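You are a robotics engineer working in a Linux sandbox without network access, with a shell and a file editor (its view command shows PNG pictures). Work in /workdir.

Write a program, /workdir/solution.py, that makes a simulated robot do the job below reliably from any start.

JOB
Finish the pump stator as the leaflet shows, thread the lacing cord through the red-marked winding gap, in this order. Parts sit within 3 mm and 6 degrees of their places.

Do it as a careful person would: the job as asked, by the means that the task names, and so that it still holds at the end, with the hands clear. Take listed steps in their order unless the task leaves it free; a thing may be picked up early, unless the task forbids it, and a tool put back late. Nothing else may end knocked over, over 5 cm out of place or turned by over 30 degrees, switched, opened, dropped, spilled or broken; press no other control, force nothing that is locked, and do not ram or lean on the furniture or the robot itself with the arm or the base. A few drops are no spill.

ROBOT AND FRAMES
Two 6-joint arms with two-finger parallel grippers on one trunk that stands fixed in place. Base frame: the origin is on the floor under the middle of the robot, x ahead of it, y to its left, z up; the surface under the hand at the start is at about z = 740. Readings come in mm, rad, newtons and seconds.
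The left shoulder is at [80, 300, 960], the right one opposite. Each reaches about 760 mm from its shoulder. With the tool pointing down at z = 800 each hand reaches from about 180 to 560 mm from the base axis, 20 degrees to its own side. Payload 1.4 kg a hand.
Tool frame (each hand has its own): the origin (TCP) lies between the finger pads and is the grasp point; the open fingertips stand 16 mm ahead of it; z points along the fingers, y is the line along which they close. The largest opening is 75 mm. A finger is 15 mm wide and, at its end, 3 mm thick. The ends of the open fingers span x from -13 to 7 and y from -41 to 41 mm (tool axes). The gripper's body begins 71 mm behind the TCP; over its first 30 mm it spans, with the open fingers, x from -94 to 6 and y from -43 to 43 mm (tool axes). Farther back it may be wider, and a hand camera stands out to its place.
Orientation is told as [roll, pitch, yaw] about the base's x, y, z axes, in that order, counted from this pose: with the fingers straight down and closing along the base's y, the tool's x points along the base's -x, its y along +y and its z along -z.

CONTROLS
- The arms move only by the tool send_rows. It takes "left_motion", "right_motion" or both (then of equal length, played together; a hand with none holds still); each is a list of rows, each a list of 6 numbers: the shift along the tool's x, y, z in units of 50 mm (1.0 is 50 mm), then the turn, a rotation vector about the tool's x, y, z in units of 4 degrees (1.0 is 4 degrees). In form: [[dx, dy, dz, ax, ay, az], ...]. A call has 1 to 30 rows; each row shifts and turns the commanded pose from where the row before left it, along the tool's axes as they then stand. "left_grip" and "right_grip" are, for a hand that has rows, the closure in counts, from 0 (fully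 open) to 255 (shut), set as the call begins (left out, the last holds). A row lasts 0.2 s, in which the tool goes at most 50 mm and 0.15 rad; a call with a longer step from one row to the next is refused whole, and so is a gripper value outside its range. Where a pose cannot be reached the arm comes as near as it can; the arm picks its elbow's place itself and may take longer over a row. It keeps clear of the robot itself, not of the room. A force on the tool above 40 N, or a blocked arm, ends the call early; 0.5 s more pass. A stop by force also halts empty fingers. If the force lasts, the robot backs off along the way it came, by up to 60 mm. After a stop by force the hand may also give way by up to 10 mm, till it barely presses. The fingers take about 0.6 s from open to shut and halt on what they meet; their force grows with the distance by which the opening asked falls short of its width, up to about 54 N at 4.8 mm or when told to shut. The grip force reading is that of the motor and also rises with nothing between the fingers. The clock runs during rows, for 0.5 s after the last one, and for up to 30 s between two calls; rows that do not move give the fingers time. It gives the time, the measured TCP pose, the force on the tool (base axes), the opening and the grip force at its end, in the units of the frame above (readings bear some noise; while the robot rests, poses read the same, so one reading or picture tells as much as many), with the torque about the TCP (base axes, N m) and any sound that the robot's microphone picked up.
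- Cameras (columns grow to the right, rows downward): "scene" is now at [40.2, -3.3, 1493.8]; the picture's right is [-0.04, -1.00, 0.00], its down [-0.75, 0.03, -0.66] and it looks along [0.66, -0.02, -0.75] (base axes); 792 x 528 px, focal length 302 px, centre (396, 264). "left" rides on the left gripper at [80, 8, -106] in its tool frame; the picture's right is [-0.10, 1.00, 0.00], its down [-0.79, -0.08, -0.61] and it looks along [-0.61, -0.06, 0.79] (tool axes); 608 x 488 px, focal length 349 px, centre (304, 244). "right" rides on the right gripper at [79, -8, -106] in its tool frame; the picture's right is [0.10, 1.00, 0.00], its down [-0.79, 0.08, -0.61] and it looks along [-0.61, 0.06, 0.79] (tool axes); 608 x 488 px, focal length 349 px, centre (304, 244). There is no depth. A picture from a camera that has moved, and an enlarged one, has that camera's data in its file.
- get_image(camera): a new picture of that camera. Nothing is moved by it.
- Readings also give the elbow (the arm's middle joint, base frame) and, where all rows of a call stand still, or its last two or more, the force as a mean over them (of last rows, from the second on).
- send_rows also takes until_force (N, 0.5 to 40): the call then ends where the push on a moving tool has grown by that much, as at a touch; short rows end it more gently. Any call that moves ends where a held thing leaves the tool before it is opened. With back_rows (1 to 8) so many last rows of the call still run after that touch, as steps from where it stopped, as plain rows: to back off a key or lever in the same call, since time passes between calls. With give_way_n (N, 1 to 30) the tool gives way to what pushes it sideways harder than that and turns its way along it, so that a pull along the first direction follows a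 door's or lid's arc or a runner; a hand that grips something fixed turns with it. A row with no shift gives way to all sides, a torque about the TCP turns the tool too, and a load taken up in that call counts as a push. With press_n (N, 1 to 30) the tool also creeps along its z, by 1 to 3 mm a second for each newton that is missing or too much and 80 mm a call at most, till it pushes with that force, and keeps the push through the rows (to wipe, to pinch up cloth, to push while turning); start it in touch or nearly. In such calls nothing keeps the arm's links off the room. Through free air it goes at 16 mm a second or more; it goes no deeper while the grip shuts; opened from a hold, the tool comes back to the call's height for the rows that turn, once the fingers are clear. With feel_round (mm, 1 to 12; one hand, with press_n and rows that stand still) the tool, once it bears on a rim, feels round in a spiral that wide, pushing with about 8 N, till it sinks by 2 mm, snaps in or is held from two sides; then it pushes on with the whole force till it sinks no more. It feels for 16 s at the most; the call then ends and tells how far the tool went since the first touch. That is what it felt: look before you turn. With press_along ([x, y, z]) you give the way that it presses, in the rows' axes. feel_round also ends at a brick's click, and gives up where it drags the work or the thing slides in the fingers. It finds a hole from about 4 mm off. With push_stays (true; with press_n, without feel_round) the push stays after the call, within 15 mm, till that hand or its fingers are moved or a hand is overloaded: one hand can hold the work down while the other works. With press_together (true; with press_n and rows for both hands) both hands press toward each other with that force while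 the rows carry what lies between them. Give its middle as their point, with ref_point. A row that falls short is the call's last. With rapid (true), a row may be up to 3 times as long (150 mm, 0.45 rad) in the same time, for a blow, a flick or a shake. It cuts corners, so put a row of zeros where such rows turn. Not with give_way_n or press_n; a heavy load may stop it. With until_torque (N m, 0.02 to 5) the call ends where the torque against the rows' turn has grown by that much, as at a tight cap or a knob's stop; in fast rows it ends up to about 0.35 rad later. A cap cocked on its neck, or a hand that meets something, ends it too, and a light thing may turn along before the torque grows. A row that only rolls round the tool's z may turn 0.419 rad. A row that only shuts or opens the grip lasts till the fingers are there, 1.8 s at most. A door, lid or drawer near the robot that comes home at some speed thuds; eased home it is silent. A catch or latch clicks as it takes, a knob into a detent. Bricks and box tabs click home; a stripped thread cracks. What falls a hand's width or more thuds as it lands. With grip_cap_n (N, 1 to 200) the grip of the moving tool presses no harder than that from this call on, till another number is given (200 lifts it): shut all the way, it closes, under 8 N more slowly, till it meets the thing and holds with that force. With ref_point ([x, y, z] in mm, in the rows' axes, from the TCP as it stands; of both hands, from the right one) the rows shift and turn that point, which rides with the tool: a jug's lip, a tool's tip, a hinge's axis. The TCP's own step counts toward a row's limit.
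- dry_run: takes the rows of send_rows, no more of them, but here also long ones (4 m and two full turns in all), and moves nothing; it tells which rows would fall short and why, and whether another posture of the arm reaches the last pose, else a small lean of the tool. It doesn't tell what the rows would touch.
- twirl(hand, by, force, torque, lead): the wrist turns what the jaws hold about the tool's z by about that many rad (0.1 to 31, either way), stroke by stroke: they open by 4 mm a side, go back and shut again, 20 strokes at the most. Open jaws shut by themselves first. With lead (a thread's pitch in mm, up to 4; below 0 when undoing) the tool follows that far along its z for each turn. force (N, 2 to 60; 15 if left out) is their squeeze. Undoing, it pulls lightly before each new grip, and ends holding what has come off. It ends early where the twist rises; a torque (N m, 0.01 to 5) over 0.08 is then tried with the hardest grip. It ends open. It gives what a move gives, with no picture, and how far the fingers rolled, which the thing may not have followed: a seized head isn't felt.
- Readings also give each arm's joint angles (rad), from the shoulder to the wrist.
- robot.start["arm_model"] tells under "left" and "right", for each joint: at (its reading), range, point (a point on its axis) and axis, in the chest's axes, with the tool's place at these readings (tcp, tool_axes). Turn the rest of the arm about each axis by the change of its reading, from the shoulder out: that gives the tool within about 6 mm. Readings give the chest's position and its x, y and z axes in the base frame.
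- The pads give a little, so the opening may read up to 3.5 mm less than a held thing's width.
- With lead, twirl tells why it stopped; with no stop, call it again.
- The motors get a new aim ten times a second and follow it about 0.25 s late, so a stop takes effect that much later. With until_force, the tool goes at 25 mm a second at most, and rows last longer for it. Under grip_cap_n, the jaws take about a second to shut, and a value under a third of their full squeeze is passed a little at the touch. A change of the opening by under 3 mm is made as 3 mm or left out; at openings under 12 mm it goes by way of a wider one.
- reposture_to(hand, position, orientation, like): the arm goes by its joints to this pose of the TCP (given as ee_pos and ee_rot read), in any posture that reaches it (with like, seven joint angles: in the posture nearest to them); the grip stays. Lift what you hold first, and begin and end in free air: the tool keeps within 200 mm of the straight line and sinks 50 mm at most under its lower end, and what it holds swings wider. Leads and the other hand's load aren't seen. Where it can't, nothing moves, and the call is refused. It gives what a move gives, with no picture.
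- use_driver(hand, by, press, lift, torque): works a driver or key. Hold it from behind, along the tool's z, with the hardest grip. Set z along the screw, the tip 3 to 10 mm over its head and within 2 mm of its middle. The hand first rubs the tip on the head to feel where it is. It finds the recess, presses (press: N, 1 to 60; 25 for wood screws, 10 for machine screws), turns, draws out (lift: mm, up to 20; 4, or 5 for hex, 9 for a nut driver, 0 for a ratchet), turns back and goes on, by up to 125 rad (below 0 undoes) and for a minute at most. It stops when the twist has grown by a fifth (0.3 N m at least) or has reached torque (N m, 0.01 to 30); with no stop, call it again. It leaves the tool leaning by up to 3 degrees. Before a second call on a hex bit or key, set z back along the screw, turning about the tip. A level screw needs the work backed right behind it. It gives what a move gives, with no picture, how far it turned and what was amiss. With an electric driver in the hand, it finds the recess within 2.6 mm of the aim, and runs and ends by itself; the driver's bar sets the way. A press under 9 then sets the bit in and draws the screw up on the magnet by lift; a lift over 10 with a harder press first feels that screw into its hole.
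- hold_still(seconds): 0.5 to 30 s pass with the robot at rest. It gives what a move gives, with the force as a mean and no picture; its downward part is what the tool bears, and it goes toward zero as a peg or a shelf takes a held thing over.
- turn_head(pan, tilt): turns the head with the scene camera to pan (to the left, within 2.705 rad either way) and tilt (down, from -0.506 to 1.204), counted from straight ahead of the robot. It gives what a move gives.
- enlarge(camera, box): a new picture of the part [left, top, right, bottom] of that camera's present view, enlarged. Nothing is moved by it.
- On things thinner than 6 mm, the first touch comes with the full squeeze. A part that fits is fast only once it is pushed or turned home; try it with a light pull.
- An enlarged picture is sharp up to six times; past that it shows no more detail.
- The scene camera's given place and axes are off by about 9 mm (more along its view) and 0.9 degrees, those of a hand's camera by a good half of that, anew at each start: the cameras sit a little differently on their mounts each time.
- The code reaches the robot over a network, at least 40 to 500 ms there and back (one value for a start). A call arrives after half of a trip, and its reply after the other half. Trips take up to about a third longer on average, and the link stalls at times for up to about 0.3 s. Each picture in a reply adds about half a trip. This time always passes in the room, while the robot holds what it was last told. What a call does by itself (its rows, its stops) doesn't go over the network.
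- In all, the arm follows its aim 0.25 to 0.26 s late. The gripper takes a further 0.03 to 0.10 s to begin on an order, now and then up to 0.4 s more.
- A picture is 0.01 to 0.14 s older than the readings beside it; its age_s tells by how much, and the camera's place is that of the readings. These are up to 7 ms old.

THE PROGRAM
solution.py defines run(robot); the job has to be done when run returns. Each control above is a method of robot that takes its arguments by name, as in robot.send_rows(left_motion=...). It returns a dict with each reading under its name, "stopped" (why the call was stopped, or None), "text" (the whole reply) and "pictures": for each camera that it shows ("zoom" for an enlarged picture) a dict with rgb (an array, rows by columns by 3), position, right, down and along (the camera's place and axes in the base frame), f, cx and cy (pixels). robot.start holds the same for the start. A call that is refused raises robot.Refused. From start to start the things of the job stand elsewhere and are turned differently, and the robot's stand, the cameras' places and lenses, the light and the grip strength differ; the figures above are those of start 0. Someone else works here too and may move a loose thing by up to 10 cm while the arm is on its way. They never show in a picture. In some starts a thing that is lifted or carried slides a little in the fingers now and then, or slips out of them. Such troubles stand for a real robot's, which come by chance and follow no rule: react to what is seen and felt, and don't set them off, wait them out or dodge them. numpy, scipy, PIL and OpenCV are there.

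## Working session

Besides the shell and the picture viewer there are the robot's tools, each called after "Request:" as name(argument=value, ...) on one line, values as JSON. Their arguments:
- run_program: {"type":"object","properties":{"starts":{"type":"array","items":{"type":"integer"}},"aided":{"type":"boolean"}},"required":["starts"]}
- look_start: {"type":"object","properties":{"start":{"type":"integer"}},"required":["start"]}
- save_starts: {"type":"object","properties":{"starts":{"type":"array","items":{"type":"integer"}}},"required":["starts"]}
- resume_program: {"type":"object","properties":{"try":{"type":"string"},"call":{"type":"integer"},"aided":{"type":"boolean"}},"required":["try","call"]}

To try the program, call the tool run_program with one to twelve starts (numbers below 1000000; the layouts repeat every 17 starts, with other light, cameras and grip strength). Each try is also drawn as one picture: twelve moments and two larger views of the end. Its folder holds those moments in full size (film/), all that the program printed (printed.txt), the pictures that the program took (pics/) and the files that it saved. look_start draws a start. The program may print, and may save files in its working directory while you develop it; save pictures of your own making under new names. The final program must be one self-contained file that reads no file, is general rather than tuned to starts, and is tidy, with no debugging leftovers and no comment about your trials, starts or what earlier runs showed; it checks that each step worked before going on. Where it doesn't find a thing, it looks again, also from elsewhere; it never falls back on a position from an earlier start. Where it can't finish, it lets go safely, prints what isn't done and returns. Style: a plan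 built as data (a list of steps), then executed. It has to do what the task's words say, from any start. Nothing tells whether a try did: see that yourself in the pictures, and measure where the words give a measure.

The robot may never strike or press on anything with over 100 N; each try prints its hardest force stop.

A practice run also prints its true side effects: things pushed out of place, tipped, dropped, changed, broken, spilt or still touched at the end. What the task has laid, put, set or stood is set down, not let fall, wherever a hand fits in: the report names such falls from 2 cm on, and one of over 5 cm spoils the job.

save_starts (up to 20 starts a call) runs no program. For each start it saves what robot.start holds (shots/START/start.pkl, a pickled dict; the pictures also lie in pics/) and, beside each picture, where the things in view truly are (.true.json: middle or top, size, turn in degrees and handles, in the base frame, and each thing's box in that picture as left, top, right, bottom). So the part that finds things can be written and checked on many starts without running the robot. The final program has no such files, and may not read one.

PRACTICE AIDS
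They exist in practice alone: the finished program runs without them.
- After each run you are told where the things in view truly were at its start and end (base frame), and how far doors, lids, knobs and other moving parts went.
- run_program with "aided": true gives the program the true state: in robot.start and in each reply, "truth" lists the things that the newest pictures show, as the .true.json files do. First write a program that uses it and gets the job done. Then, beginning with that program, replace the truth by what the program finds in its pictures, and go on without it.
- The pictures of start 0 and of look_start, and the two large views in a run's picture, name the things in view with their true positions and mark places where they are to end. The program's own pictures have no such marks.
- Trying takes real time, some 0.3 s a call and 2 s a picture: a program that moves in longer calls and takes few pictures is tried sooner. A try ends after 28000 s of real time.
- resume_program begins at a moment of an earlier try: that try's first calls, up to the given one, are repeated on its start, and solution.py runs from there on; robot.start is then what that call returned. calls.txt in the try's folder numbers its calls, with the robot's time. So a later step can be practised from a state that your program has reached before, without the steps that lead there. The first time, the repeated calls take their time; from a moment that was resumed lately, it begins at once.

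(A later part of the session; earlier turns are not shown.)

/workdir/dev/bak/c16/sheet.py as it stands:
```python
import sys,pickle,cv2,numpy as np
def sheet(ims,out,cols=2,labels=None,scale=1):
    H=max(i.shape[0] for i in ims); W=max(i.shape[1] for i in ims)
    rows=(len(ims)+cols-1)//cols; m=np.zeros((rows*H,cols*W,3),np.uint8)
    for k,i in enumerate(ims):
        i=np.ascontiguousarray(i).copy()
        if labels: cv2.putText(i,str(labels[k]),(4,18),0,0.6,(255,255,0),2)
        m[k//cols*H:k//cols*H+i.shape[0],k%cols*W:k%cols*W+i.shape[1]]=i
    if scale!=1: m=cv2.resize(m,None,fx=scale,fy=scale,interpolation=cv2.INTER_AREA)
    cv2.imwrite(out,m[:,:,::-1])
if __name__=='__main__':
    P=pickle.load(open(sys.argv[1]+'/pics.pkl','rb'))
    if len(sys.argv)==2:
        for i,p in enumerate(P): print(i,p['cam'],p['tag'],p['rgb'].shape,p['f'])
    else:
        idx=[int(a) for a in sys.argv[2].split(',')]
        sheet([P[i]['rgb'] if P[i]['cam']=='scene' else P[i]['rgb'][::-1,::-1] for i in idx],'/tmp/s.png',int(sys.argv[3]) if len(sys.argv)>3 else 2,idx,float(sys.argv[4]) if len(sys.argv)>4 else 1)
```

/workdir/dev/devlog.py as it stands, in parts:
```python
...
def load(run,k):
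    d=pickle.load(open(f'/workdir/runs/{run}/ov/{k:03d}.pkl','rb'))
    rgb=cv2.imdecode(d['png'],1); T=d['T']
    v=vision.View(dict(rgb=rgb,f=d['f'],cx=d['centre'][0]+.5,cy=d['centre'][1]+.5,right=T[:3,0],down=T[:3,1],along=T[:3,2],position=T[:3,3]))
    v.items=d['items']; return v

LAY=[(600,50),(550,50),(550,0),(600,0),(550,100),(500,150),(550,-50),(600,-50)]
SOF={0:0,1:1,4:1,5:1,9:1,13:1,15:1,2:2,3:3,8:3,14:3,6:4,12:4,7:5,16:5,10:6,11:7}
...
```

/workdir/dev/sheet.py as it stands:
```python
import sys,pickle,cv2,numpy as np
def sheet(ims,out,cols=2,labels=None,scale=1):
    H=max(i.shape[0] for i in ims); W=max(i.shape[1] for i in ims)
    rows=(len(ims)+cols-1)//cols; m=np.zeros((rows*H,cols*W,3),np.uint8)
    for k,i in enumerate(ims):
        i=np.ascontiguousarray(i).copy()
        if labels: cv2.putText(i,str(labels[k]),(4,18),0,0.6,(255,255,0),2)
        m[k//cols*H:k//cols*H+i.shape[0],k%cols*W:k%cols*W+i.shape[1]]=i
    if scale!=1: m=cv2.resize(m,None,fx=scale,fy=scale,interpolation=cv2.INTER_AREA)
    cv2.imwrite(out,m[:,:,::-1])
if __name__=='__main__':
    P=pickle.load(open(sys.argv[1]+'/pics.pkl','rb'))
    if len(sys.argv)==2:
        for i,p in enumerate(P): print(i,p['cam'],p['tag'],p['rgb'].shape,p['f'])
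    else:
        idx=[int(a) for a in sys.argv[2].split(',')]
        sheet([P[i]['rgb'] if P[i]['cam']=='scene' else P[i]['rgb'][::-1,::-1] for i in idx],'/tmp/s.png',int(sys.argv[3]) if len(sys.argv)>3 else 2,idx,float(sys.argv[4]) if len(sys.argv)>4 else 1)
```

View /tmp/s.png

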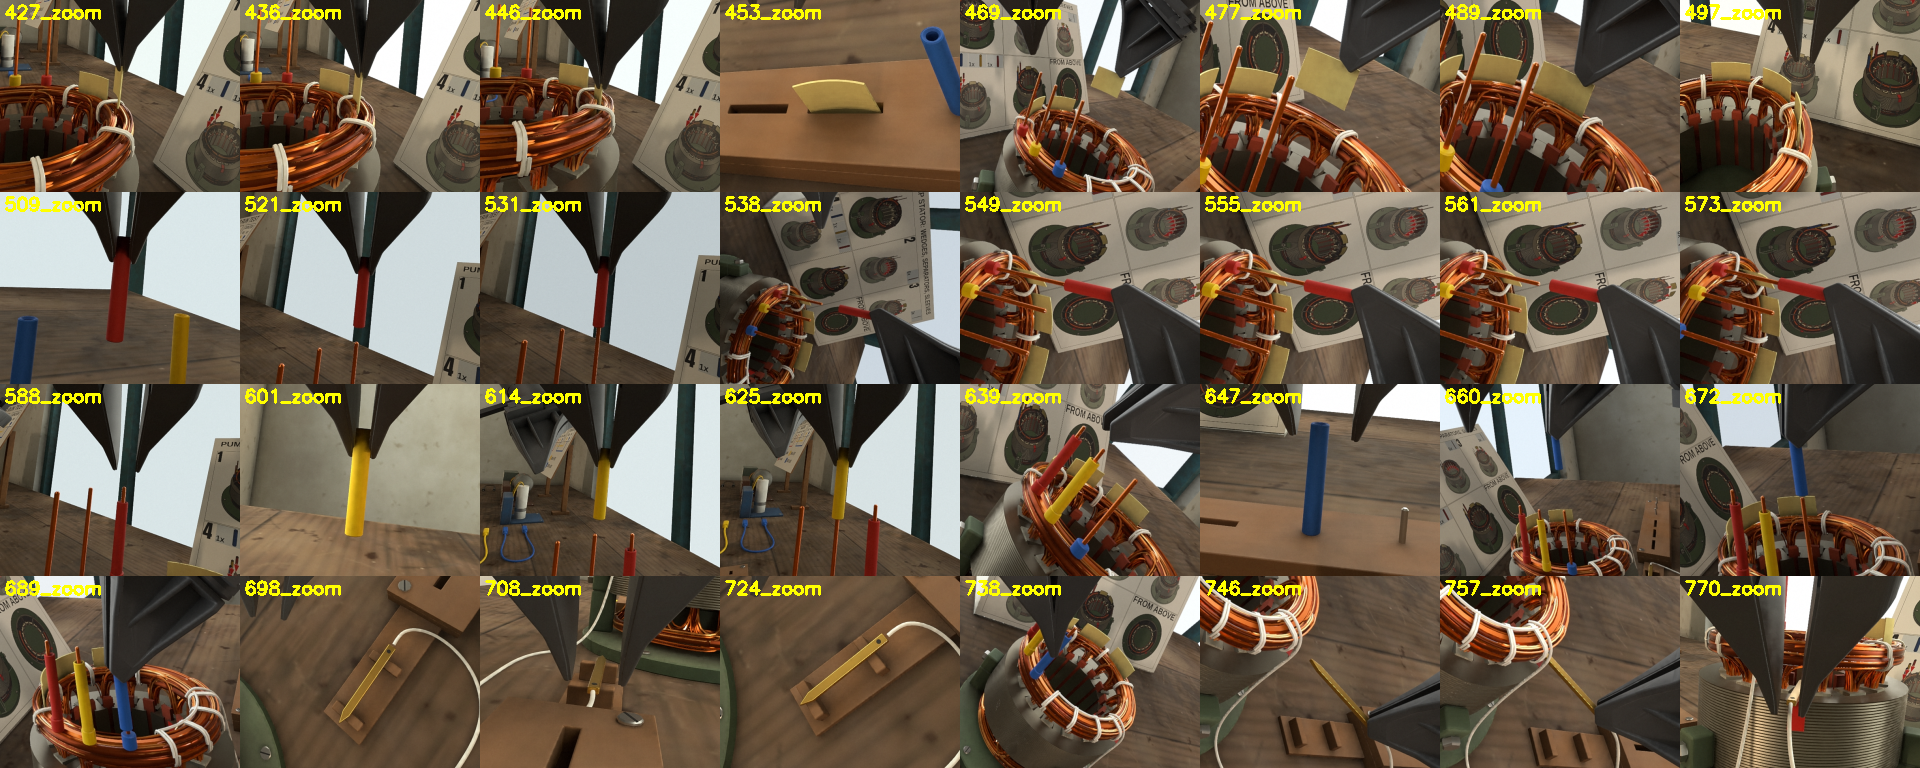

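View /workdir/runs/066_start351/film.png

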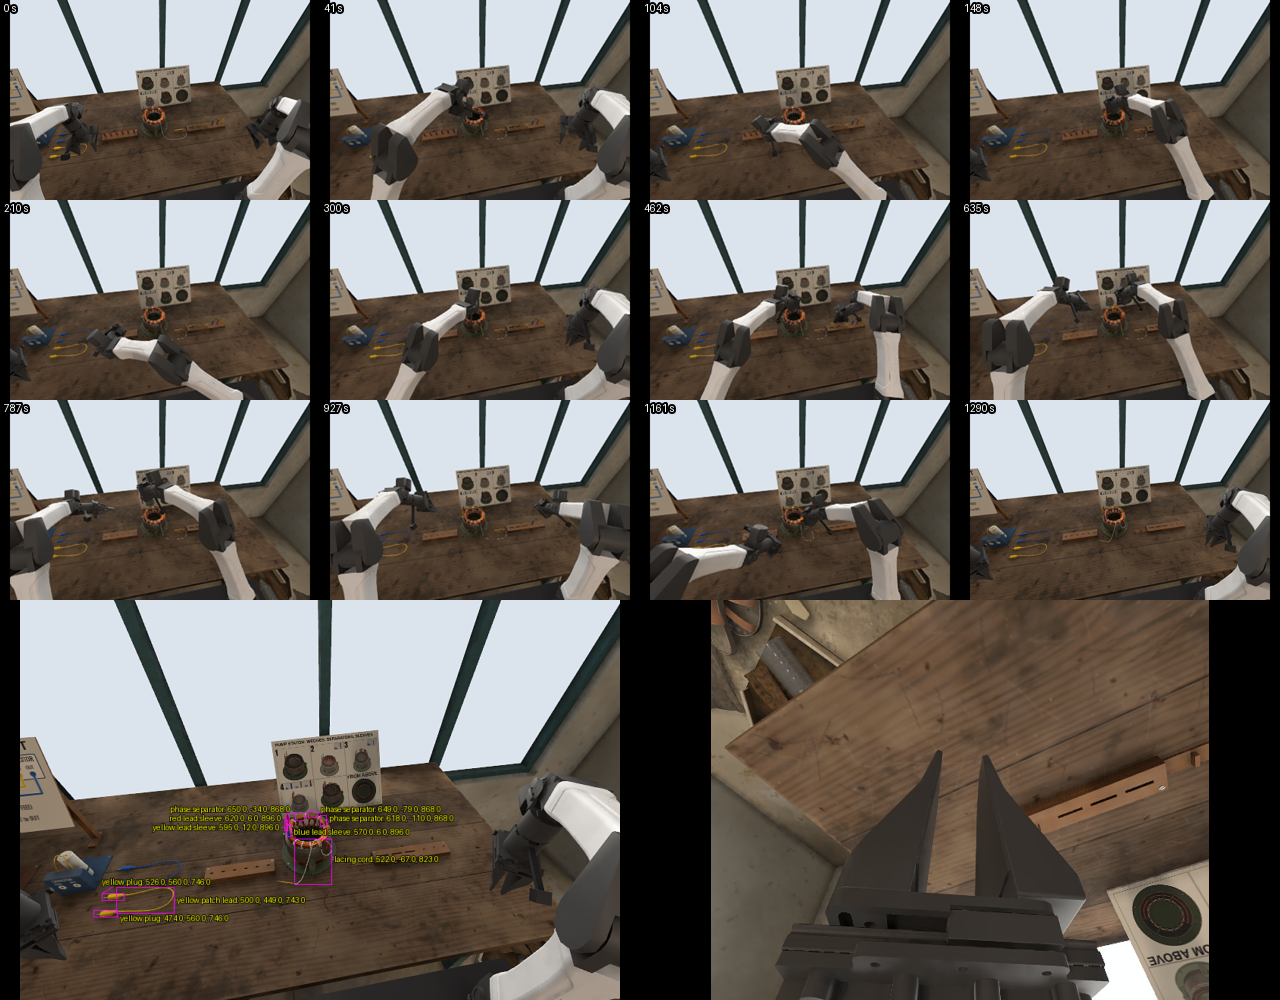

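```bash
cd /workdir/dev; cat > spot.py <<'E'
"""spot.py RUN:x,y,z:kind:n ... the latest own pictures that show a point (kind w: from across the bore)"""
import sys,glob,json,cv2,numpy as np
from sheet import sheet
import devlog
ims=[];lab=[]
for a in sys.argv[1:]:
    run,p,kind,n=a.split(':'); p=np.array(p.split(','),float); n=int(n)
    S=np.r_[devlog.LAY[devlog.SOF[int(run.split('start')[-1])%17]],840]-5
    got=0; last=None
    for f in sorted(glob.glob(f'/workdir/runs/{run}/pics/*.json'),key=lambda f:-int(f.split('/')[-1].split('_')[0])):
        j=json.load(open(f)); c=np.array(j['position']); d=p-c
        z=d@j['along']
        if z<80 or z>420: continue
        u,v=j['cx']+j['f']*(d@j['right'])/z,j['cy']+j['f']*(d@j['down'])/z; r=j['f']*42/z
        if not(r<u<2*j['cx']-r and r<v<2*j['cy']-r) and False: continue
        im=None
        if kind=='w':
            o=(p-S)*(1,1,0); o/=np.linalg.norm(o); s=d/np.linalg.norm(d)
            if s@o<0.55 or s[2]>-0.4: continue
        im=cv2.imread(f[:-4]+'png')[:,:,::-1]; h,w=im.shape[:2]
        if not(.7*r<u<w-.7*r and .7*r<v<h-.7*r): continue
        if last is not None and np.linalg.norm(c-last)<60: continue
        last=c
        M=np.array([[r/190,0,u-r],[0,r/190,v-r]])
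        ims.append(cv2.warpAffine(im,M,(380,380),flags=cv2.INTER_CUBIC|cv2.WARP_INVERSE_MAP)[::-1,::-1].copy()); lab.append(run.split('start')[-1]+' '+f.split('/')[-1][:3])
        got+=1
        if got==n: break
sheet(ims,'/tmp/s.png',5,lab)
E
./py spot.py 066_start351:620,-92,830:w:5 066_start340:595,111,896:s:1 066_start343:595,61,896:s:1 066_start344:545,111,896:s:1 066_start346:545,161,896:s:1 066_start354:595,61,896:s:1
```

```text
(no output)
```

View /tmp/s.png

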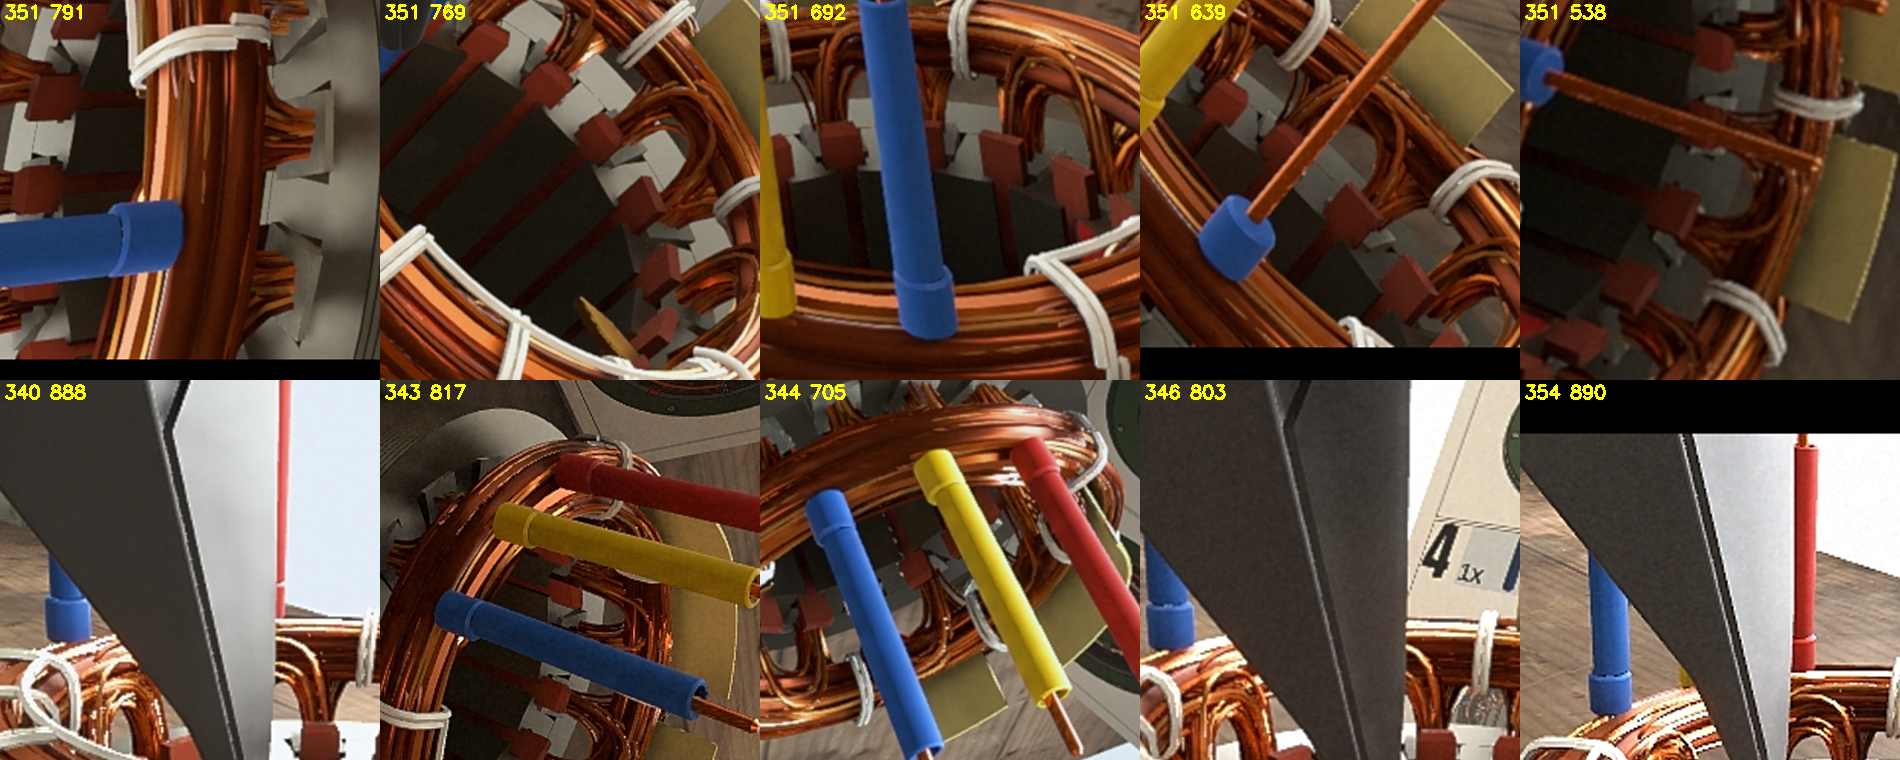

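```bash
cd /workdir/dev; sed -i 's/(380,380)/(300,300)/; s#r/190#r/150#g' spot.py; ./py spot.py 066_start340:595,111,896:s:5 066_start346:545,161,896:s:5 066_start354:595,61,896:s:5
```

```text
(no output)
```

View /tmp/s.png

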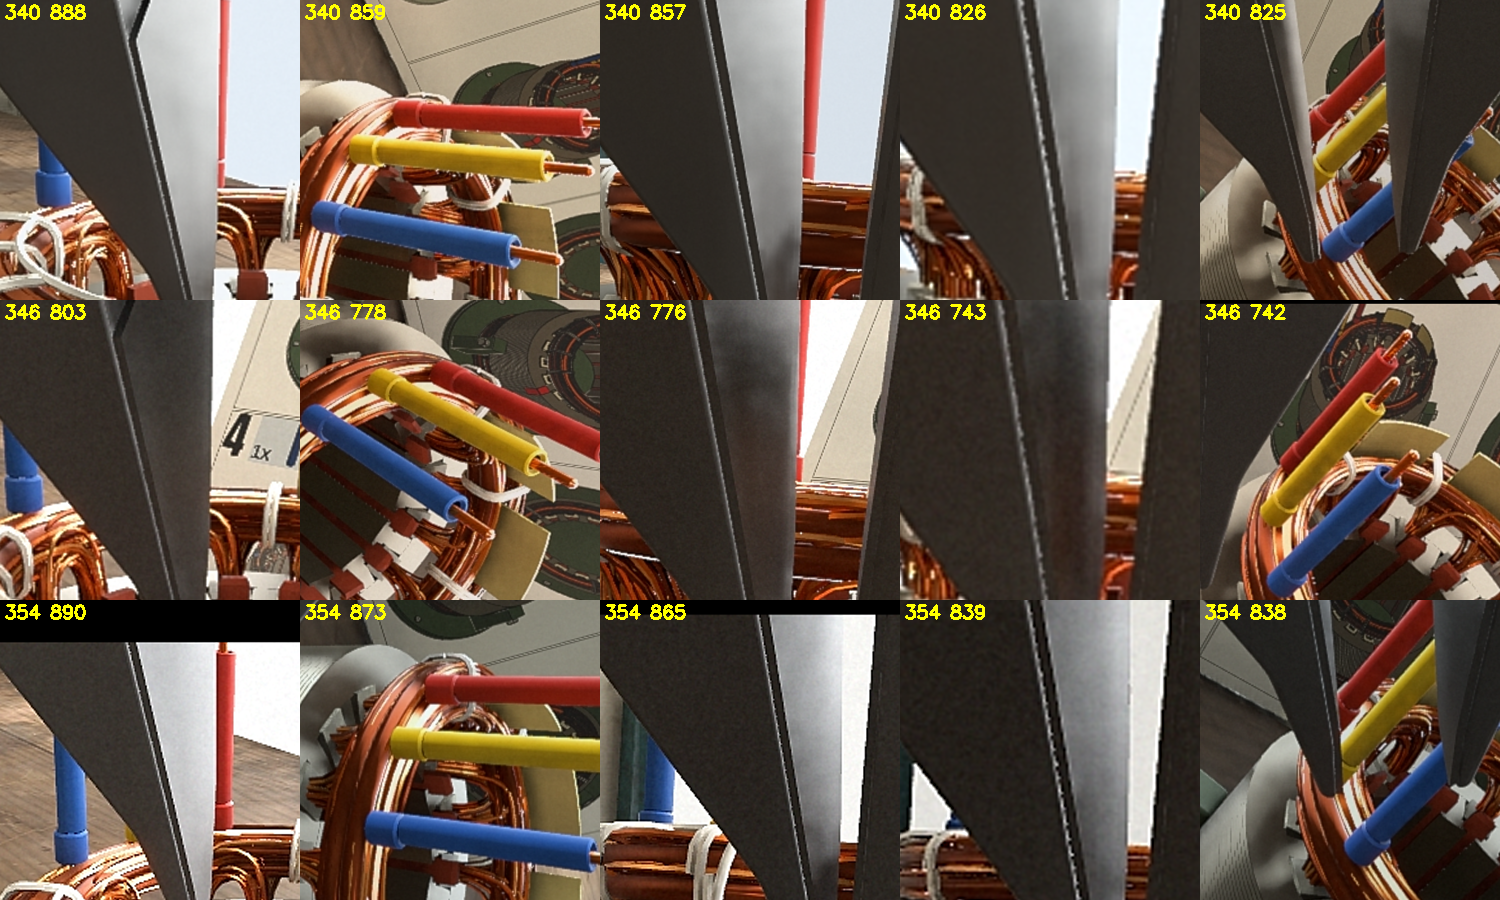

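```bash
cd /workdir; rm -rf runs/066*/pics; grep -n "#" solution.py | grep -v "# ------" | cut -c1-170; du -sh /workdir
```

```text
126:# A cue weighs a pixel's four shades so that the inside of an edge scores high.
290:    # The soft border of a shadow goes on falling to both sides; a true edge does not.
297:    # Logarithms draw an edge toward its darker side, so its exact place is read from plain values.
316:# A fitted pose, the share of its edges that were found, their number, the pose's covariance, a finer measure
317:# than the share by which to compare fits, and the same for the few edges that fix a slim shape lengthwise.
650:    # Their rack goes on in a plate with the bodkin's two rests: middles, from the last separator, and half sizes.
1226:            # After a stop the command is only guessed at, but in free air it is where the arm comes to rest.
1637:        # Its point may also ride on one of the wedges beside the gap.
1651:# The (arm, hold) pairs in turn, the pose that the last one leads to, the lift at which it lets go,
1652:# and the part to begin with at its pose.
1790:    # A hoisted bodkin comes down here with its tail along x, so that the slack of its cord can't fall across it.
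1874:        # One picture leaves the distance in doubt, so that is settled from here before the fingers come near.
2363:        # The push begins low, with the fingers' upright edge, as their sloping end would lever the tail down over the rim.
877M	/workdir
```

Request:
run_program(starts=[362,365,366,369,370,358,360,364,368,372,373,374])

```text
start 362: the program ran to its end; ended at 1123 s after 715 calls; force stops 0; side effects: none; picture: runs/067_start362/film.png
truly, at the start (base frame, mm): slot wedge middle [496.0, 365.0, 779.0], turned -90.0 degrees; slot wedge middle [496.0, 329.0, 779.0], turned -90.0 degrees; slot wedge middle [496.0, 293.0, 779.0], turned -90.0 degrees; slot wedge middle [496.0, 257.0, 779.0], turned -90.0 degrees; slot wedge middle [496.0, 221.0, 779.0], turned -90.0 degrees; slot wedge middle [496.0, 185.0, 779.0], turned -90.0 degrees; phase separator middle [475.0, -200.0, 766.0], turned -90.0 degrees; phase separator middle [475.0, -248.0, 766.0], turned -90.0 degrees; phase separator middle [475.0, -296.0, 766.0], turned -90.0 degrees; red lead sleeve middle [475.0, -382.0, 782.0], turned -90.0 degrees; yellow lead sleeve middle [475.0, -419.0, 782.0], turned -90.0 degrees; blue lead sleeve middle [475.0, -345.0, 782.0], turned -90.0 degrees; lacing cord middle [453.0, -55.0, 772.0]; red-marked winding gap top [504.0, 4.0, 843.0], turned -45.0 degrees; lacing bodkin middle [480.0, -117.0, 755.0], turned -86.0 degrees; yellow patch lead middle [450.0, 549.0, 743.0]
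truly, at the end (base frame, mm): slot wedge middle [589.0, 36.0, 813.0], turned -100.0 degrees; slot wedge middle [582.0, 70.0, 813.0], turned -57.0 degrees; slot wedge middle [570.0, 8.0, 813.0], turned -146.0 degrees; slot wedge middle [589.0, 54.0, 813.0], turned -77.0 degrees; slot wedge middle [582.0, 20.0, 813.0], turned -125.0 degrees; slot wedge middle [570.0, 82.0, 813.0], turned -32.0 degrees; phase separator middle [600.0, 67.0, 867.0], turned -68.0 degrees; phase separator middle [600.0, 23.0, 868.0], turned -113.0 degrees; phase separator middle [568.0, -10.0, 868.0], turned -157.0 degrees; red lead sleeve middle [571.0, 107.0, 896.0], turned -70.0 degrees; yellow lead sleeve middle [545.0, 111.0, 896.0], turned 42.0 degrees; blue lead sleeve middle [520.0, 107.0, 896.0], turned -38.0 degrees; lacing cord middle [470.0, 34.0, 823.0]; red-marked winding gap top [504.0, 4.0, 843.0], turned -45.0 degrees; yellow patch lead middle [450.0, 549.0, 743.0]; yellow plug middle [424.0, 660.0, 746.0], turned 0.0 degrees
The stator is finished and the cord is threaded.

start 365: the program ran to its end; ended at 1325 s after 851 calls; force stops 0; side effects: none; picture: runs/067_start365/film.png
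truly, at the start (base frame, mm): slot wedge middle [546.0, 315.0, 779.0], turned -90.0 degrees; slot wedge middle [546.0, 279.0, 779.0], turned -90.0 degrees; slot wedge middle [546.0, 243.0, 779.0], turned -90.0 degrees; slot wedge middle [546.0, 207.0, 779.0], turned -90.0 degrees; slot wedge middle [546.0, 171.0, 779.0], turned -90.0 degrees; slot wedge middle [546.0, 135.0, 779.0], turned -90.0 degrees; phase separator middle [525.0, -250.0, 766.0], turned -90.0 degrees; phase separator middle [525.0, -298.0, 766.0], turned -90.0 degrees; phase separator middle [525.0, -346.0, 766.0], turned -90.0 degrees; red lead sleeve middle [525.0, -432.0, 782.0], turned -90.0 degrees; yellow lead sleeve middle [525.0, -469.0, 782.0], turned -90.0 degrees; blue lead sleeve middle [525.0, -395.0, 782.0], turned -90.0 degrees; lacing cord middle [501.0, -105.0, 772.0]; red-marked winding gap top [554.0, -46.0, 843.0], turned -45.0 degrees; yellow patch lead middle [500.0, 499.0, 743.0]; blue patch lead middle [600.0, 499.0, 743.0]
truly, at the end (base frame, mm): slot wedge middle [632.0, -30.0, 813.0], turned -122.0 degrees; slot wedge middle [639.0, 4.0, 813.0], turned -79.0 degrees; slot wedge middle [620.0, -42.0, 813.0], turned -146.0 degrees; slot wedge middle [639.0, -14.0, 813.0], turned -101.0 degrees; slot wedge middle [633.0, 20.0, 813.0], turned -56.0 degrees; slot wedge middle [620.0, 33.0, 813.0], turned -34.0 degrees; phase separator middle [650.0, 17.0, 868.0], turned -67.0 degrees; phase separator middle [650.0, -27.0, 868.0], turned -113.0 degrees; phase separator middle [618.0, -59.0, 868.0], turned -157.0 degrees; red lead sleeve middle [621.0, 56.0, 896.0], turned -50.0 degrees; blue lead sleeve middle [571.0, 56.0, 896.0], turned 19.0 degrees; lacing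 cord middle [523.0, -15.0, 824.0]; red-marked winding gap top [554.0, -46.0, 843.0], turned -45.0 degrees; yellow patch lead middle [500.0, 499.0, 743.0]; yellow plug middle [474.0, 610.0, 746.0], turned 0.0 degrees; yellow plug middle [526.0, 610.0, 746.0], turned 0.0 degrees
The stator is finished and the cord is threaded.

start 366: the program ran to its end; ended at 1260 s after 748 calls; force stops 0; side effects: none; picture: runs/067_start366/film.png
truly, at the start (base frame, mm): slot wedge middle [496.0, 365.0, 779.0], turned -90.0 degrees; slot wedge middle [496.0, 329.0, 779.0], turned -90.0 degrees; slot wedge middle [496.0, 293.0, 779.0], turned -90.0 degrees; slot wedge middle [496.0, 257.0, 779.0], turned -90.0 degrees; slot wedge middle [496.0, 221.0, 779.0], turned -90.0 degrees; slot wedge middle [496.0, 185.0, 779.0], turned -90.0 degrees; phase separator middle [475.0, -200.0, 766.0], turned -90.0 degrees; phase separator middle [475.0, -248.0, 766.0], turned -90.0 degrees; phase separator middle [475.0, -296.0, 766.0], turned -90.0 degrees; red lead sleeve middle [475.0, -382.0, 782.0], turned -90.0 degrees; yellow lead sleeve middle [475.0, -419.0, 782.0], turned -90.0 degrees; blue lead sleeve middle [475.0, -345.0, 782.0], turned -90.0 degrees; lacing cord middle [452.0, -54.0, 772.0]; red-marked winding gap top [504.0, 4.0, 843.0], turned -45.0 degrees; lacing bodkin middle [474.0, -108.0, 755.0], turned -86.0 degrees; yellow patch lead middle [450.0, 549.0, 743.0]
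truly, at the end (base frame, mm): slot wedge middle [570.0, 8.0, 813.0], turned -146.0 degrees; slot wedge middle [589.0, 36.0, 813.0], turned -98.0 degrees; slot wedge middle [582.0, 20.0, 813.0], turned -124.0 degrees; slot wedge middle [589.0, 54.0, 813.0], turned -79.0 degrees; slot wedge middle [582.0, 70.0, 813.0], turned -57.0 degrees; slot wedge middle [570.0, 82.0, 813.0], turned -34.0 degrees; phase separator middle [601.0, 67.0, 868.0], turned -68.0 degrees; phase separator middle [599.0, 21.0, 868.0], turned -113.0 degrees; phase separator middle [567.0, -10.0, 867.0], turned -158.0 degrees; red lead sleeve middle [570.0, 107.0, 896.0], turned -25.0 degrees; yellow lead sleeve middle [544.0, 111.0, 896.0], turned 33.0 degrees; blue lead sleeve middle [519.0, 105.0, 896.0], turned -52.0 degrees; lacing cord middle [473.0, 33.0, 823.0]; red-marked winding gap top [504.0, 4.0, 843.0], turned -45.0 degrees; yellow patch lead middle [450.0, 549.0, 743.0]; yellow plug middle [424.0, 660.0, 746.0], turned 0.0 degrees
The stator is finished and the cord is threaded.

start 369: the program ran to its end; ended at 1526 s after 852 calls; force stops 0; side effects: none; picture: runs/067_start369/film.png
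truly, at the start (base frame, mm): slot wedge middle [496.0, 415.0, 779.0], turned -90.0 degrees; slot wedge middle [496.0, 379.0, 779.0], turned -90.0 degrees; slot wedge middle [496.0, 343.0, 779.0], turned -90.0 degrees; slot wedge middle [496.0, 307.0, 779.0], turned -90.0 degrees; slot wedge middle [496.0, 271.0, 779.0], turned -90.0 degrees; slot wedge middle [496.0, 235.0, 779.0], turned -90.0 degrees; phase separator middle [475.0, -150.0, 766.0], turned -90.0 degrees; phase separator middle [475.0, -198.0, 766.0], turned -90.0 degrees; phase separator middle [475.0, -246.0, 766.0], turned -90.0 degrees; red lead sleeve middle [475.0, -332.0, 782.0], turned -90.0 degrees; yellow lead sleeve middle [475.0, -369.0, 782.0], turned -90.0 degrees; blue lead sleeve middle [475.0, -295.0, 782.0], turned -90.0 degrees; lacing cord middle [452.0, -4.0, 772.0]; red-marked winding gap top [504.0, 54.0, 843.0], turned -45.0 degrees; yellow patch lead middle [450.0, 599.0, 743.0]; yellow plug middle [424.0, 710.0, 746.0], turned 0.0 degrees
truly, at the end (base frame, mm): slot wedge middle [582.0, 120.0, 813.0], turned -56.0 degrees; slot wedge middle [589.0, 104.0, 813.0], turned -79.0 degrees; slot wedge middle [570.0, 132.0, 813.0], turned -34.0 degrees; slot wedge middle [583.0, 70.0, 813.0], turned -123.0 degrees; slot wedge middle [589.0, 87.0, 813.0], turned -101.0 degrees; phase separator middle [600.0, 117.0, 868.0], turned -68.0 degrees; phase separator middle [600.0, 72.0, 868.0], turned -112.0 degrees; phase separator middle [569.0, 41.0, 868.0], turned -157.0 degrees; red lead sleeve middle [570.0, 156.0, 896.0], turned -78.0 degrees; yellow lead sleeve middle [546.0, 161.0, 896.0], turned -56.0 degrees; blue lead sleeve middle [520.0, 156.0, 896.0], turned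 -60.0 degrees; lacing cord middle [471.0, 77.0, 823.0]; red-marked winding gap top [504.0, 54.0, 843.0], turned -45.0 degrees; yellow patch lead middle [450.0, 599.0, 743.0]; yellow plug middle [424.0, 710.0, 746.0], turned 0.0 degrees; blue patch lead middle [550.0, 599.0, 743.0]
The stator is finished and the cord is threaded.

start 370: the program ran to its end; ended at 1286 s after 854 calls; force stops 0; side effects: none; picture: runs/067_start370/film.png
truly, at the start (base frame, mm): slot wedge middle [496.0, 365.0, 779.0], turned -90.0 degrees; slot wedge middle [496.0, 329.0, 779.0], turned -90.0 degrees; slot wedge middle [496.0, 293.0, 779.0], turned -90.0 degrees; slot wedge middle [496.0, 257.0, 779.0], turned -90.0 degrees; slot wedge middle [496.0, 221.0, 779.0], turned -90.0 degrees; slot wedge middle [496.0, 185.0, 779.0], turned -90.0 degrees; phase separator middle [475.0, -200.0, 766.0], turned -90.0 degrees; phase separator middle [475.0, -248.0, 766.0], turned -90.0 degrees; phase separator middle [475.0, -296.0, 766.0], turned -90.0 degrees; red lead sleeve middle [475.0, -382.0, 782.0], turned -90.0 degrees; yellow lead sleeve middle [475.0, -419.0, 782.0], turned -90.0 degrees; blue lead sleeve middle [475.0, -345.0, 782.0], turned -90.0 degrees; lacing cord middle [451.0, -54.0, 772.0]; red-marked winding gap top [504.0, 4.0, 843.0], turned -45.0 degrees; lacing bodkin middle [474.0, -102.0, 755.0], turned -95.0 degrees; yellow patch lead middle [450.0, 549.0, 743.0]
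truly, at the end (base frame, mm): slot wedge middle [570.0, 8.0, 813.0], turned -144.0 degrees; slot wedge middle [582.0, 70.0, 813.0], turned -57.0 degrees; slot wedge middle [582.0, 20.0, 813.0], turned -124.0 degrees; slot wedge middle [589.0, 36.0, 813.0], turned -103.0 degrees; slot wedge middle [589.0, 54.0, 813.0], turned -80.0 degrees; slot wedge middle [570.0, 82.0, 813.0], turned -33.0 degrees; phase separator middle [601.0, 67.0, 868.0], turned -68.0 degrees; phase separator middle [599.0, 21.0, 868.0], turned -114.0 degrees; phase separator middle [569.0, -9.0, 868.0], turned -158.0 degrees; red lead sleeve middle [571.0, 106.0, 896.0], turned -27.0 degrees; blue lead sleeve middle [520.0, 106.0, 896.0], turned -52.0 degrees; lacing cord middle [470.0, 35.0, 823.0]; red-marked winding gap top [504.0, 4.0, 843.0], turned -45.0 degrees; yellow patch lead middle [450.0, 549.0, 743.0]; yellow plug middle [424.0, 660.0, 746.0], turned 0.0 degrees; yellow plug middle [476.0, 660.0, 746.0], turned 0.0 degrees
The stator is finished and the cord is threaded.

start 358: the program ran to its end; ended at 1261 s after 824 calls; force stops 0; side effects: none; picture: runs/067_start358/film.png
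truly, at the start (base frame, mm): slot wedge middle [496.0, 365.0, 779.0], turned -90.0 degrees; slot wedge middle [496.0, 329.0, 779.0], turned -90.0 degrees; slot wedge middle [496.0, 293.0, 779.0], turned -90.0 degrees; slot wedge middle [496.0, 257.0, 779.0], turned -90.0 degrees; slot wedge middle [496.0, 221.0, 779.0], turned -90.0 degrees; slot wedge middle [496.0, 185.0, 779.0], turned -90.0 degrees; phase separator middle [475.0, -200.0, 766.0], turned -90.0 degrees; phase separator middle [475.0, -248.0, 766.0], turned -90.0 degrees; phase separator middle [475.0, -296.0, 766.0], turned -90.0 degrees; yellow lead sleeve middle [475.0, -419.0, 782.0], turned -90.0 degrees; blue lead sleeve middle [475.0, -345.0, 782.0], turned -90.0 degrees; lacing cord middle [454.0, -55.0, 772.0]; red-marked winding gap top [504.0, 4.0, 843.0], turned -45.0 degrees; lacing bodkin middle [488.0, -113.0, 746.0], turned -91.0 degrees; yellow patch lead middle [450.0, 549.0, 743.0]; blue patch lead middle [550.0, 549.0, 743.0]
truly, at the end (base frame, mm): slot wedge middle [582.0, 20.0, 813.0], turned -125.0 degrees; slot wedge middle [589.0, 54.0, 813.0], turned -79.0 degrees; slot wedge middle [570.0, 8.0, 813.0], turned -149.0 degrees; slot wedge middle [582.0, 70.0, 813.0], turned -55.0 degrees; slot wedge middle [589.0, 36.0, 813.0], turned -99.0 degrees; slot wedge middle [570.0, 82.0, 813.0], turned -33.0 degrees; phase separator middle [601.0, 68.0, 868.0], turned -68.0 degrees; phase separator middle [599.0, 22.0, 868.0], turned -112.0 degrees; phase separator middle [568.0, -10.0, 868.0], turned -158.0 degrees; red lead sleeve middle [570.0, 105.0, 896.0], turned -71.0 degrees; blue lead sleeve middle [520.0, 105.0, 896.0], turned 33.0 degrees; lacing cord middle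 [472.0, 27.0, 823.0]; red-marked winding gap top [504.0, 4.0, 843.0], turned -45.0 degrees; yellow patch lead middle [450.0, 549.0, 743.0]; yellow plug middle [424.0, 660.0, 746.0], turned 0.0 degrees; yellow plug middle [476.0, 660.0, 746.0], turned 0.0 degrees
The stator is finished and the cord is threaded.

start 360: the program ran to its end; ended at 1461 s after 849 calls; force stops 0; side effects: none; picture: runs/067_start360/film.png
truly, at the start (base frame, mm): slot wedge middle [546.0, 315.0, 779.0], turned -90.0 degrees; slot wedge middle [546.0, 279.0, 779.0], turned -90.0 degrees; slot wedge middle [546.0, 243.0, 779.0], turned -90.0 degrees; slot wedge middle [546.0, 207.0, 779.0], turned -90.0 degrees; slot wedge middle [546.0, 171.0, 779.0], turned -90.0 degrees; slot wedge middle [546.0, 135.0, 779.0], turned -90.0 degrees; phase separator middle [525.0, -250.0, 766.0], turned -90.0 degrees; phase separator middle [525.0, -298.0, 766.0], turned -90.0 degrees; phase separator middle [525.0, -346.0, 766.0], turned -90.0 degrees; red lead sleeve middle [525.0, -432.0, 782.0], turned -90.0 degrees; yellow lead sleeve middle [525.0, -469.0, 782.0], turned -90.0 degrees; blue lead sleeve middle [525.0, -395.0, 782.0], turned -90.0 degrees; lacing cord middle [503.0, -104.0, 772.0]; red-marked winding gap top [554.0, -46.0, 843.0], turned -45.0 degrees; yellow patch lead middle [500.0, 499.0, 743.0]; blue patch lead middle [600.0, 499.0, 743.0]
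truly, at the end (base frame, mm): slot wedge middle [632.0, 20.0, 813.0], turned -59.0 degrees; slot wedge middle [620.0, -42.0, 813.0], turned -146.0 degrees; slot wedge middle [639.0, -14.0, 813.0], turned -105.0 degrees; slot wedge middle [639.0, 3.0, 813.0], turned -78.0 degrees; slot wedge middle [620.0, 32.0, 813.0], turned -32.0 degrees; phase separator middle [650.0, 17.0, 868.0], turned -68.0 degrees; phase separator middle [617.0, -60.0, 868.0], turned -158.0 degrees; phase separator middle [649.0, -28.0, 868.0], turned -113.0 degrees; red lead sleeve middle [620.0, 56.0, 896.0], turned -30.0 degrees; blue lead sleeve middle [570.0, 57.0, 896.0], turned 14.0 degrees; lacing cord middle [520.0, -13.0, 823.0]; red-marked winding gap top [554.0, -46.0, 843.0], turned -45.0 degrees; yellow patch lead middle [500.0, 499.0, 743.0]; yellow plug middle [474.0, 610.0, 746.0], turned 0.0 degrees; yellow plug middle [526.0, 610.0, 746.0], turned 0.0 degrees; blue patch lead middle [600.0, 499.0, 743.0]
The stator is finished and the cord is threaded.

start 364: the program ran to its end; ended at 1240 s after 757 calls; force stops 0; side effects: none; picture: runs/067_start364/film.png
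truly, at the start (base frame, mm): slot wedge middle [446.0, 465.0, 779.0], turned -90.0 degrees; slot wedge middle [446.0, 429.0, 779.0], turned -90.0 degrees; slot wedge middle [446.0, 393.0, 779.0], turned -90.0 degrees; slot wedge middle [446.0, 357.0, 779.0], turned -90.0 degrees; slot wedge middle [446.0, 321.0, 779.0], turned -90.0 degrees; slot wedge middle [446.0, 285.0, 779.0], turned -90.0 degrees; phase separator middle [425.0, -100.0, 766.0], turned -90.0 degrees; phase separator middle [425.0, -148.0, 766.0], turned -90.0 degrees; phase separator middle [425.0, -196.0, 766.0], turned -90.0 degrees; red lead sleeve middle [425.0, -282.0, 782.0], turned -90.0 degrees; yellow lead sleeve middle [425.0, -319.0, 782.0], turned -90.0 degrees; blue lead sleeve middle [425.0, -245.0, 782.0], turned -90.0 degrees; lacing cord middle [400.0, 45.0, 773.0]; red-marked winding gap top [454.0, 104.0, 843.0], turned -45.0 degrees; lacing bodkin middle [419.0, -19.0, 755.0], turned -89.0 degrees; pump stator leaflet middle [764.0, 241.0, 873.0], turned -82.0 degrees
truly, at the end (base frame, mm): slot wedge middle [532.0, 170.0, 813.0], turned -57.0 degrees; slot wedge middle [520.0, 183.0, 813.0], turned -33.0 degrees; slot wedge middle [539.0, 154.0, 813.0], turned -81.0 degrees; slot wedge middle [539.0, 136.0, 813.0], turned -100.0 degrees; slot wedge middle [532.0, 120.0, 813.0], turned -125.0 degrees; slot wedge middle [520.0, 108.0, 813.0], turned -146.0 degrees; phase separator middle [518.0, 89.0, 868.0], turned -157.0 degrees; phase separator middle [550.0, 166.0, 868.0], turned -67.0 degrees; phase separator middle [551.0, 122.0, 868.0], turned -113.0 degrees; red lead sleeve middle [521.0, 206.0, 896.0], turned 11.0 degrees; yellow lead sleeve middle [495.0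, 210.0, 896.0], turned -77.0 degrees; blue lead sleeve middle [470.0, 207.0, 896.0], turned -36.0 degrees; lacing cord middle [422.0, 126.0, 822.0]; red-marked winding gap top [454.0, 104.0, 843.0], turned -45.0 degrees; yellow patch lead middle [400.0, 649.0, 743.0]; lacing bodkin middle [389.0, 213.0, 741.0], turned -119.0 degrees
The stator is finished and the cord is threaded.

start 368: the program ran to its end; ended at 1281 s after 783 calls; force stops 0; side effects: none; picture: runs/067_start368/film.png
truly, at the start (base frame, mm): slot wedge middle [546.0, 265.0, 779.0], turned -90.0 degrees; slot wedge middle [546.0, 229.0, 779.0], turned -90.0 degrees; slot wedge middle [546.0, 193.0, 779.0], turned -90.0 degrees; slot wedge middle [546.0, 157.0, 779.0], turned -90.0 degrees; slot wedge middle [546.0, 121.0, 779.0], turned -90.0 degrees; slot wedge middle [546.0, 85.0, 779.0], turned -90.0 degrees; phase separator middle [525.0, -300.0, 766.0], turned -90.0 degrees; phase separator middle [525.0, -348.0, 766.0], turned -90.0 degrees; phase separator middle [525.0, -396.0, 766.0], turned -90.0 degrees; red lead sleeve middle [525.0, -482.0, 782.0], turned -90.0 degrees; yellow lead sleeve middle [525.0, -519.0, 782.0], turned -90.0 degrees; blue lead sleeve middle [525.0, -445.0, 782.0], turned -90.0 degrees; lacing cord middle [502.0, -154.0, 772.0]; red-marked winding gap top [554.0, -96.0, 843.0], turned -45.0 degrees; yellow patch lead middle [500.0, 449.0, 743.0]; blue patch lead middle [600.0, 449.0, 743.0]
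truly, at the end (base frame, mm): slot wedge middle [632.0, -79.0, 813.0], turned -124.0 degrees; slot wedge middle [639.0, -64.0, 813.0], turned -102.0 degrees; slot wedge middle [639.0, -46.0, 813.0], turned -77.0 degrees; slot wedge middle [632.0, -30.0, 813.0], turned -59.0 degrees; slot wedge middle [620.0, -18.0, 813.0], turned -33.0 degrees; phase separator middle [650.0, -34.0, 867.0], turned -68.0 degrees; phase separator middle [649.0, -78.0, 868.0], turned -114.0 degrees; phase separator middle [617.0, -110.0, 868.0], turned -158.0 degrees; red lead sleeve middle [620.0, 6.0, 896.0], turned -27.0 degrees; yellow lead sleeve middle [595.0, 11.0, 896.0], turned -30.0 degrees; blue lead sleeve middle [570.0, 6.0, 896.0], turned -56.0 degrees; lacing cord middle [523.0, -66.0, 823.0]; red-marked winding gap top [554.0, -96.0, 843.0], turned -45.0 degrees; yellow plug middle [474.0, 560.0, 746.0], turned 0.0 degrees; yellow patch lead middle [500.0, 449.0, 743.0]; yellow plug middle [526.0, 560.0, 746.0], turned 0.0 degrees
The stator is finished and the cord is threaded.

start 372: the program ran to its end; ended at 1294 s after 782 calls; force stops 0; side effects: none; picture: runs/067_start372/film.png
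truly, at the start (base frame, mm): slot wedge middle [496.0, 365.0, 779.0], turned -90.0 degrees; slot wedge middle [496.0, 329.0, 779.0], turned -90.0 degrees; slot wedge middle [496.0, 293.0, 779.0], turned -90.0 degrees; slot wedge middle [496.0, 257.0, 779.0], turned -90.0 degrees; slot wedge middle [496.0, 221.0, 779.0], turned -90.0 degrees; slot wedge middle [496.0, 185.0, 779.0], turned -90.0 degrees; phase separator middle [475.0, -200.0, 766.0], turned -90.0 degrees; phase separator middle [475.0, -248.0, 766.0], turned -90.0 degrees; phase separator middle [475.0, -296.0, 766.0], turned -90.0 degrees; red lead sleeve middle [475.0, -382.0, 782.0], turned -90.0 degrees; yellow lead sleeve middle [475.0, -419.0, 782.0], turned -90.0 degrees; blue lead sleeve middle [475.0, -345.0, 782.0], turned -90.0 degrees; lacing cord middle [451.0, -55.0, 773.0]; red-marked winding gap top [504.0, 4.0, 843.0], turned -45.0 degrees; yellow patch lead middle [450.0, 549.0, 743.0]; blue patch lead middle [550.0, 549.0, 743.0]
truly, at the end (base frame, mm): slot wedge middle [583.0, 20.0, 813.0], turned -124.0 degrees; slot wedge middle [582.0, 70.0, 813.0], turned -56.0 degrees; slot wedge middle [570.0, 8.0, 813.0], turned -146.0 degrees; slot wedge middle [589.0, 53.0, 813.0], turned -79.0 degrees; slot wedge middle [589.0, 36.0, 813.0], turned -100.0 degrees; slot wedge middle [570.0, 82.0, 813.0], turned -36.0 degrees; phase separator middle [600.0, 68.0, 867.0], turned -67.0 degrees; phase separator middle [600.0, 22.0, 868.0], turned -113.0 degrees; phase separator middle [567.0, -10.0, 868.0], turned -158.0 degrees; red lead sleeve middle [571.0, 107.0, 896.0], turned -29.0 degrees; blue lead sleeve middle [520.0, 107.0, 896.0], turned -54.0 degrees; lacing cord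 middle [473.0, 26.0, 823.0]; red-marked winding gap top [504.0, 4.0, 843.0], turned -45.0 degrees; yellow patch lead middle [450.0, 549.0, 743.0]; yellow plug middle [424.0, 660.0, 746.0], turned 0.0 degrees; yellow plug middle [476.0, 660.0, 746.0], turned 0.0 degrees
The stator is finished and the cord is threaded.

start 373: the program ran to its end; ended at 694 s after 417 calls; force stops 0; side effects: none; picture: runs/067_start373/film.png
truly, at the start (base frame, mm): slot wedge middle [446.0, 465.0, 779.0], turned -90.0 degrees; slot wedge middle [446.0, 429.0, 779.0], turned -90.0 degrees; slot wedge middle [446.0, 393.0, 779.0], turned -90.0 degrees; slot wedge middle [446.0, 357.0, 779.0], turned -90.0 degrees; slot wedge middle [446.0, 321.0, 779.0], turned -90.0 degrees; slot wedge middle [446.0, 285.0, 779.0], turned -90.0 degrees; phase separator middle [425.0, -100.0, 766.0], turned -90.0 degrees; phase separator middle [425.0, -148.0, 766.0], turned -90.0 degrees; phase separator middle [425.0, -196.0, 766.0], turned -90.0 degrees; red lead sleeve middle [425.0, -282.0, 782.0], turned -90.0 degrees; yellow lead sleeve middle [425.0, -319.0, 782.0], turned -90.0 degrees; blue lead sleeve middle [425.0, -245.0, 782.0], turned -90.0 degrees; lacing cord middle [406.0, 47.0, 772.0]; red-marked winding gap top [454.0, 104.0, 843.0], turned -45.0 degrees; lacing bodkin middle [443.0, -6.0, 742.0], turned -90.0 degrees; blue patch lead middle [500.0, 649.0, 743.0]
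truly, at the end (base frame, mm): slot wedge middle [533.0, 170.0, 813.0], turned -57.0 degrees; slot wedge middle [520.0, 182.0, 813.0], turned -33.0 degrees; slot wedge middle [539.0, 154.0, 813.0], turned -77.0 degrees; slot wedge middle [539.0, 136.0, 813.0], turned -101.0 degrees; slot wedge middle [532.0, 120.0, 813.0], turned -123.0 degrees; slot wedge middle [518.0, 151.0, 786.0], turned 102.0 degrees; phase separator middle [425.0, -100.0, 766.0], turned -90.0 degrees; phase separator middle [425.0, -148.0, 766.0], turned -90.0 degrees; phase separator middle [425.0, -196.0, 766.0], turned -90.0 degrees; red lead sleeve middle [425.0, -282.0, 782.0], turned -90.0 degrees; yellow lead sleeve middle [425.0, -319.0, 782.0], turned -90.0 degrees; blue lead sleeve middle [425.0, -245.0, 782.0], turned -90.0 degrees; lacing cord middle [406.0, 47.0, 772.0]; red-marked winding gap top [454.0, 104.0, 843.0], turned -45.0 degrees; yellow patch lead middle [400.0, 649.0, 743.0]; blue patch lead middle [500.0, 649.0, 743.0]
Stopped because no grip takes it there. Not done: slot wedge at -56.25 degrees; phase separator at 22.5 degrees; phase separator at -22.5 degrees; phase separator at -67.5 degrees; red sleeve on its lead; yellow sleeve on its lead; blue sleeve on its lead; finding the bodkin; bodkin in the marked gap; drawing the bodkin out of the gap; drawing the cord through; laying the bodkin down; clearing the hands.

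start 374: the program ran to its end; ended at 1562 s after 785 calls; force stops 0; side effects: none; picture: runs/067_start374/film.png
truly, at the start (base frame, mm): slot wedge middle [546.0, 365.0, 779.0], turned -90.0 degrees; slot wedge middle [546.0, 329.0, 779.0], turned -90.0 degrees; slot wedge middle [546.0, 293.0, 779.0], turned -90.0 degrees; slot wedge middle [546.0, 257.0, 779.0], turned -90.0 degrees; slot wedge middle [546.0, 221.0, 779.0], turned -90.0 degrees; slot wedge middle [546.0, 185.0, 779.0], turned -90.0 degrees; phase separator middle [525.0, -200.0, 766.0], turned -90.0 degrees; phase separator middle [525.0, -248.0, 766.0], turned -90.0 degrees; phase separator middle [525.0, -296.0, 766.0], turned -90.0 degrees; red lead sleeve middle [525.0, -382.0, 782.0], turned -90.0 degrees; yellow lead sleeve middle [525.0, -419.0, 782.0], turned -90.0 degrees; blue lead sleeve middle [525.0, -345.0, 782.0], turned -90.0 degrees; lacing cord middle [500.0, -54.0, 772.0]; red-marked winding gap top [554.0, 4.0, 843.0], turned -45.0 degrees; yellow patch lead middle [500.0, 549.0, 743.0]; blue patch lead middle [600.0, 549.0, 743.0]
truly, at the end (base frame, mm): slot wedge middle [632.0, 20.0, 813.0], turned -124.0 degrees; slot wedge middle [639.0, 54.0, 813.0], turned -77.0 degrees; slot wedge middle [620.0, 8.0, 813.0], turned -145.0 degrees; slot wedge middle [632.0, 70.0, 813.0], turned -55.0 degrees; slot wedge middle [639.0, 36.0, 813.0], turned -103.0 degrees; slot wedge middle [620.0, 82.0, 813.0], turned -33.0 degrees; phase separator middle [650.0, 67.0, 868.0], turned -68.0 degrees; phase separator middle [618.0, -10.0, 867.0], turned -158.0 degrees; phase separator middle [649.0, 22.0, 868.0], turned -114.0 degrees; red lead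 sleeve middle [620.0, 105.0, 896.0], turned -76.0 degrees; yellow lead sleeve middle [596.0, 111.0, 896.0], turned -58.0 degrees; blue lead sleeve middle [570.0, 106.0, 896.0], turned 20.0 degrees; lacing cord middle [522.0, 27.0, 823.0]; red-marked winding gap top [554.0, 4.0, 843.0], turned -45.0 degrees; yellow patch lead middle [500.0, 549.0, 743.0]; yellow plug middle [474.0, 660.0, 746.0], turned 0.0 degrees
The stator is finished and the cord is threaded.
```

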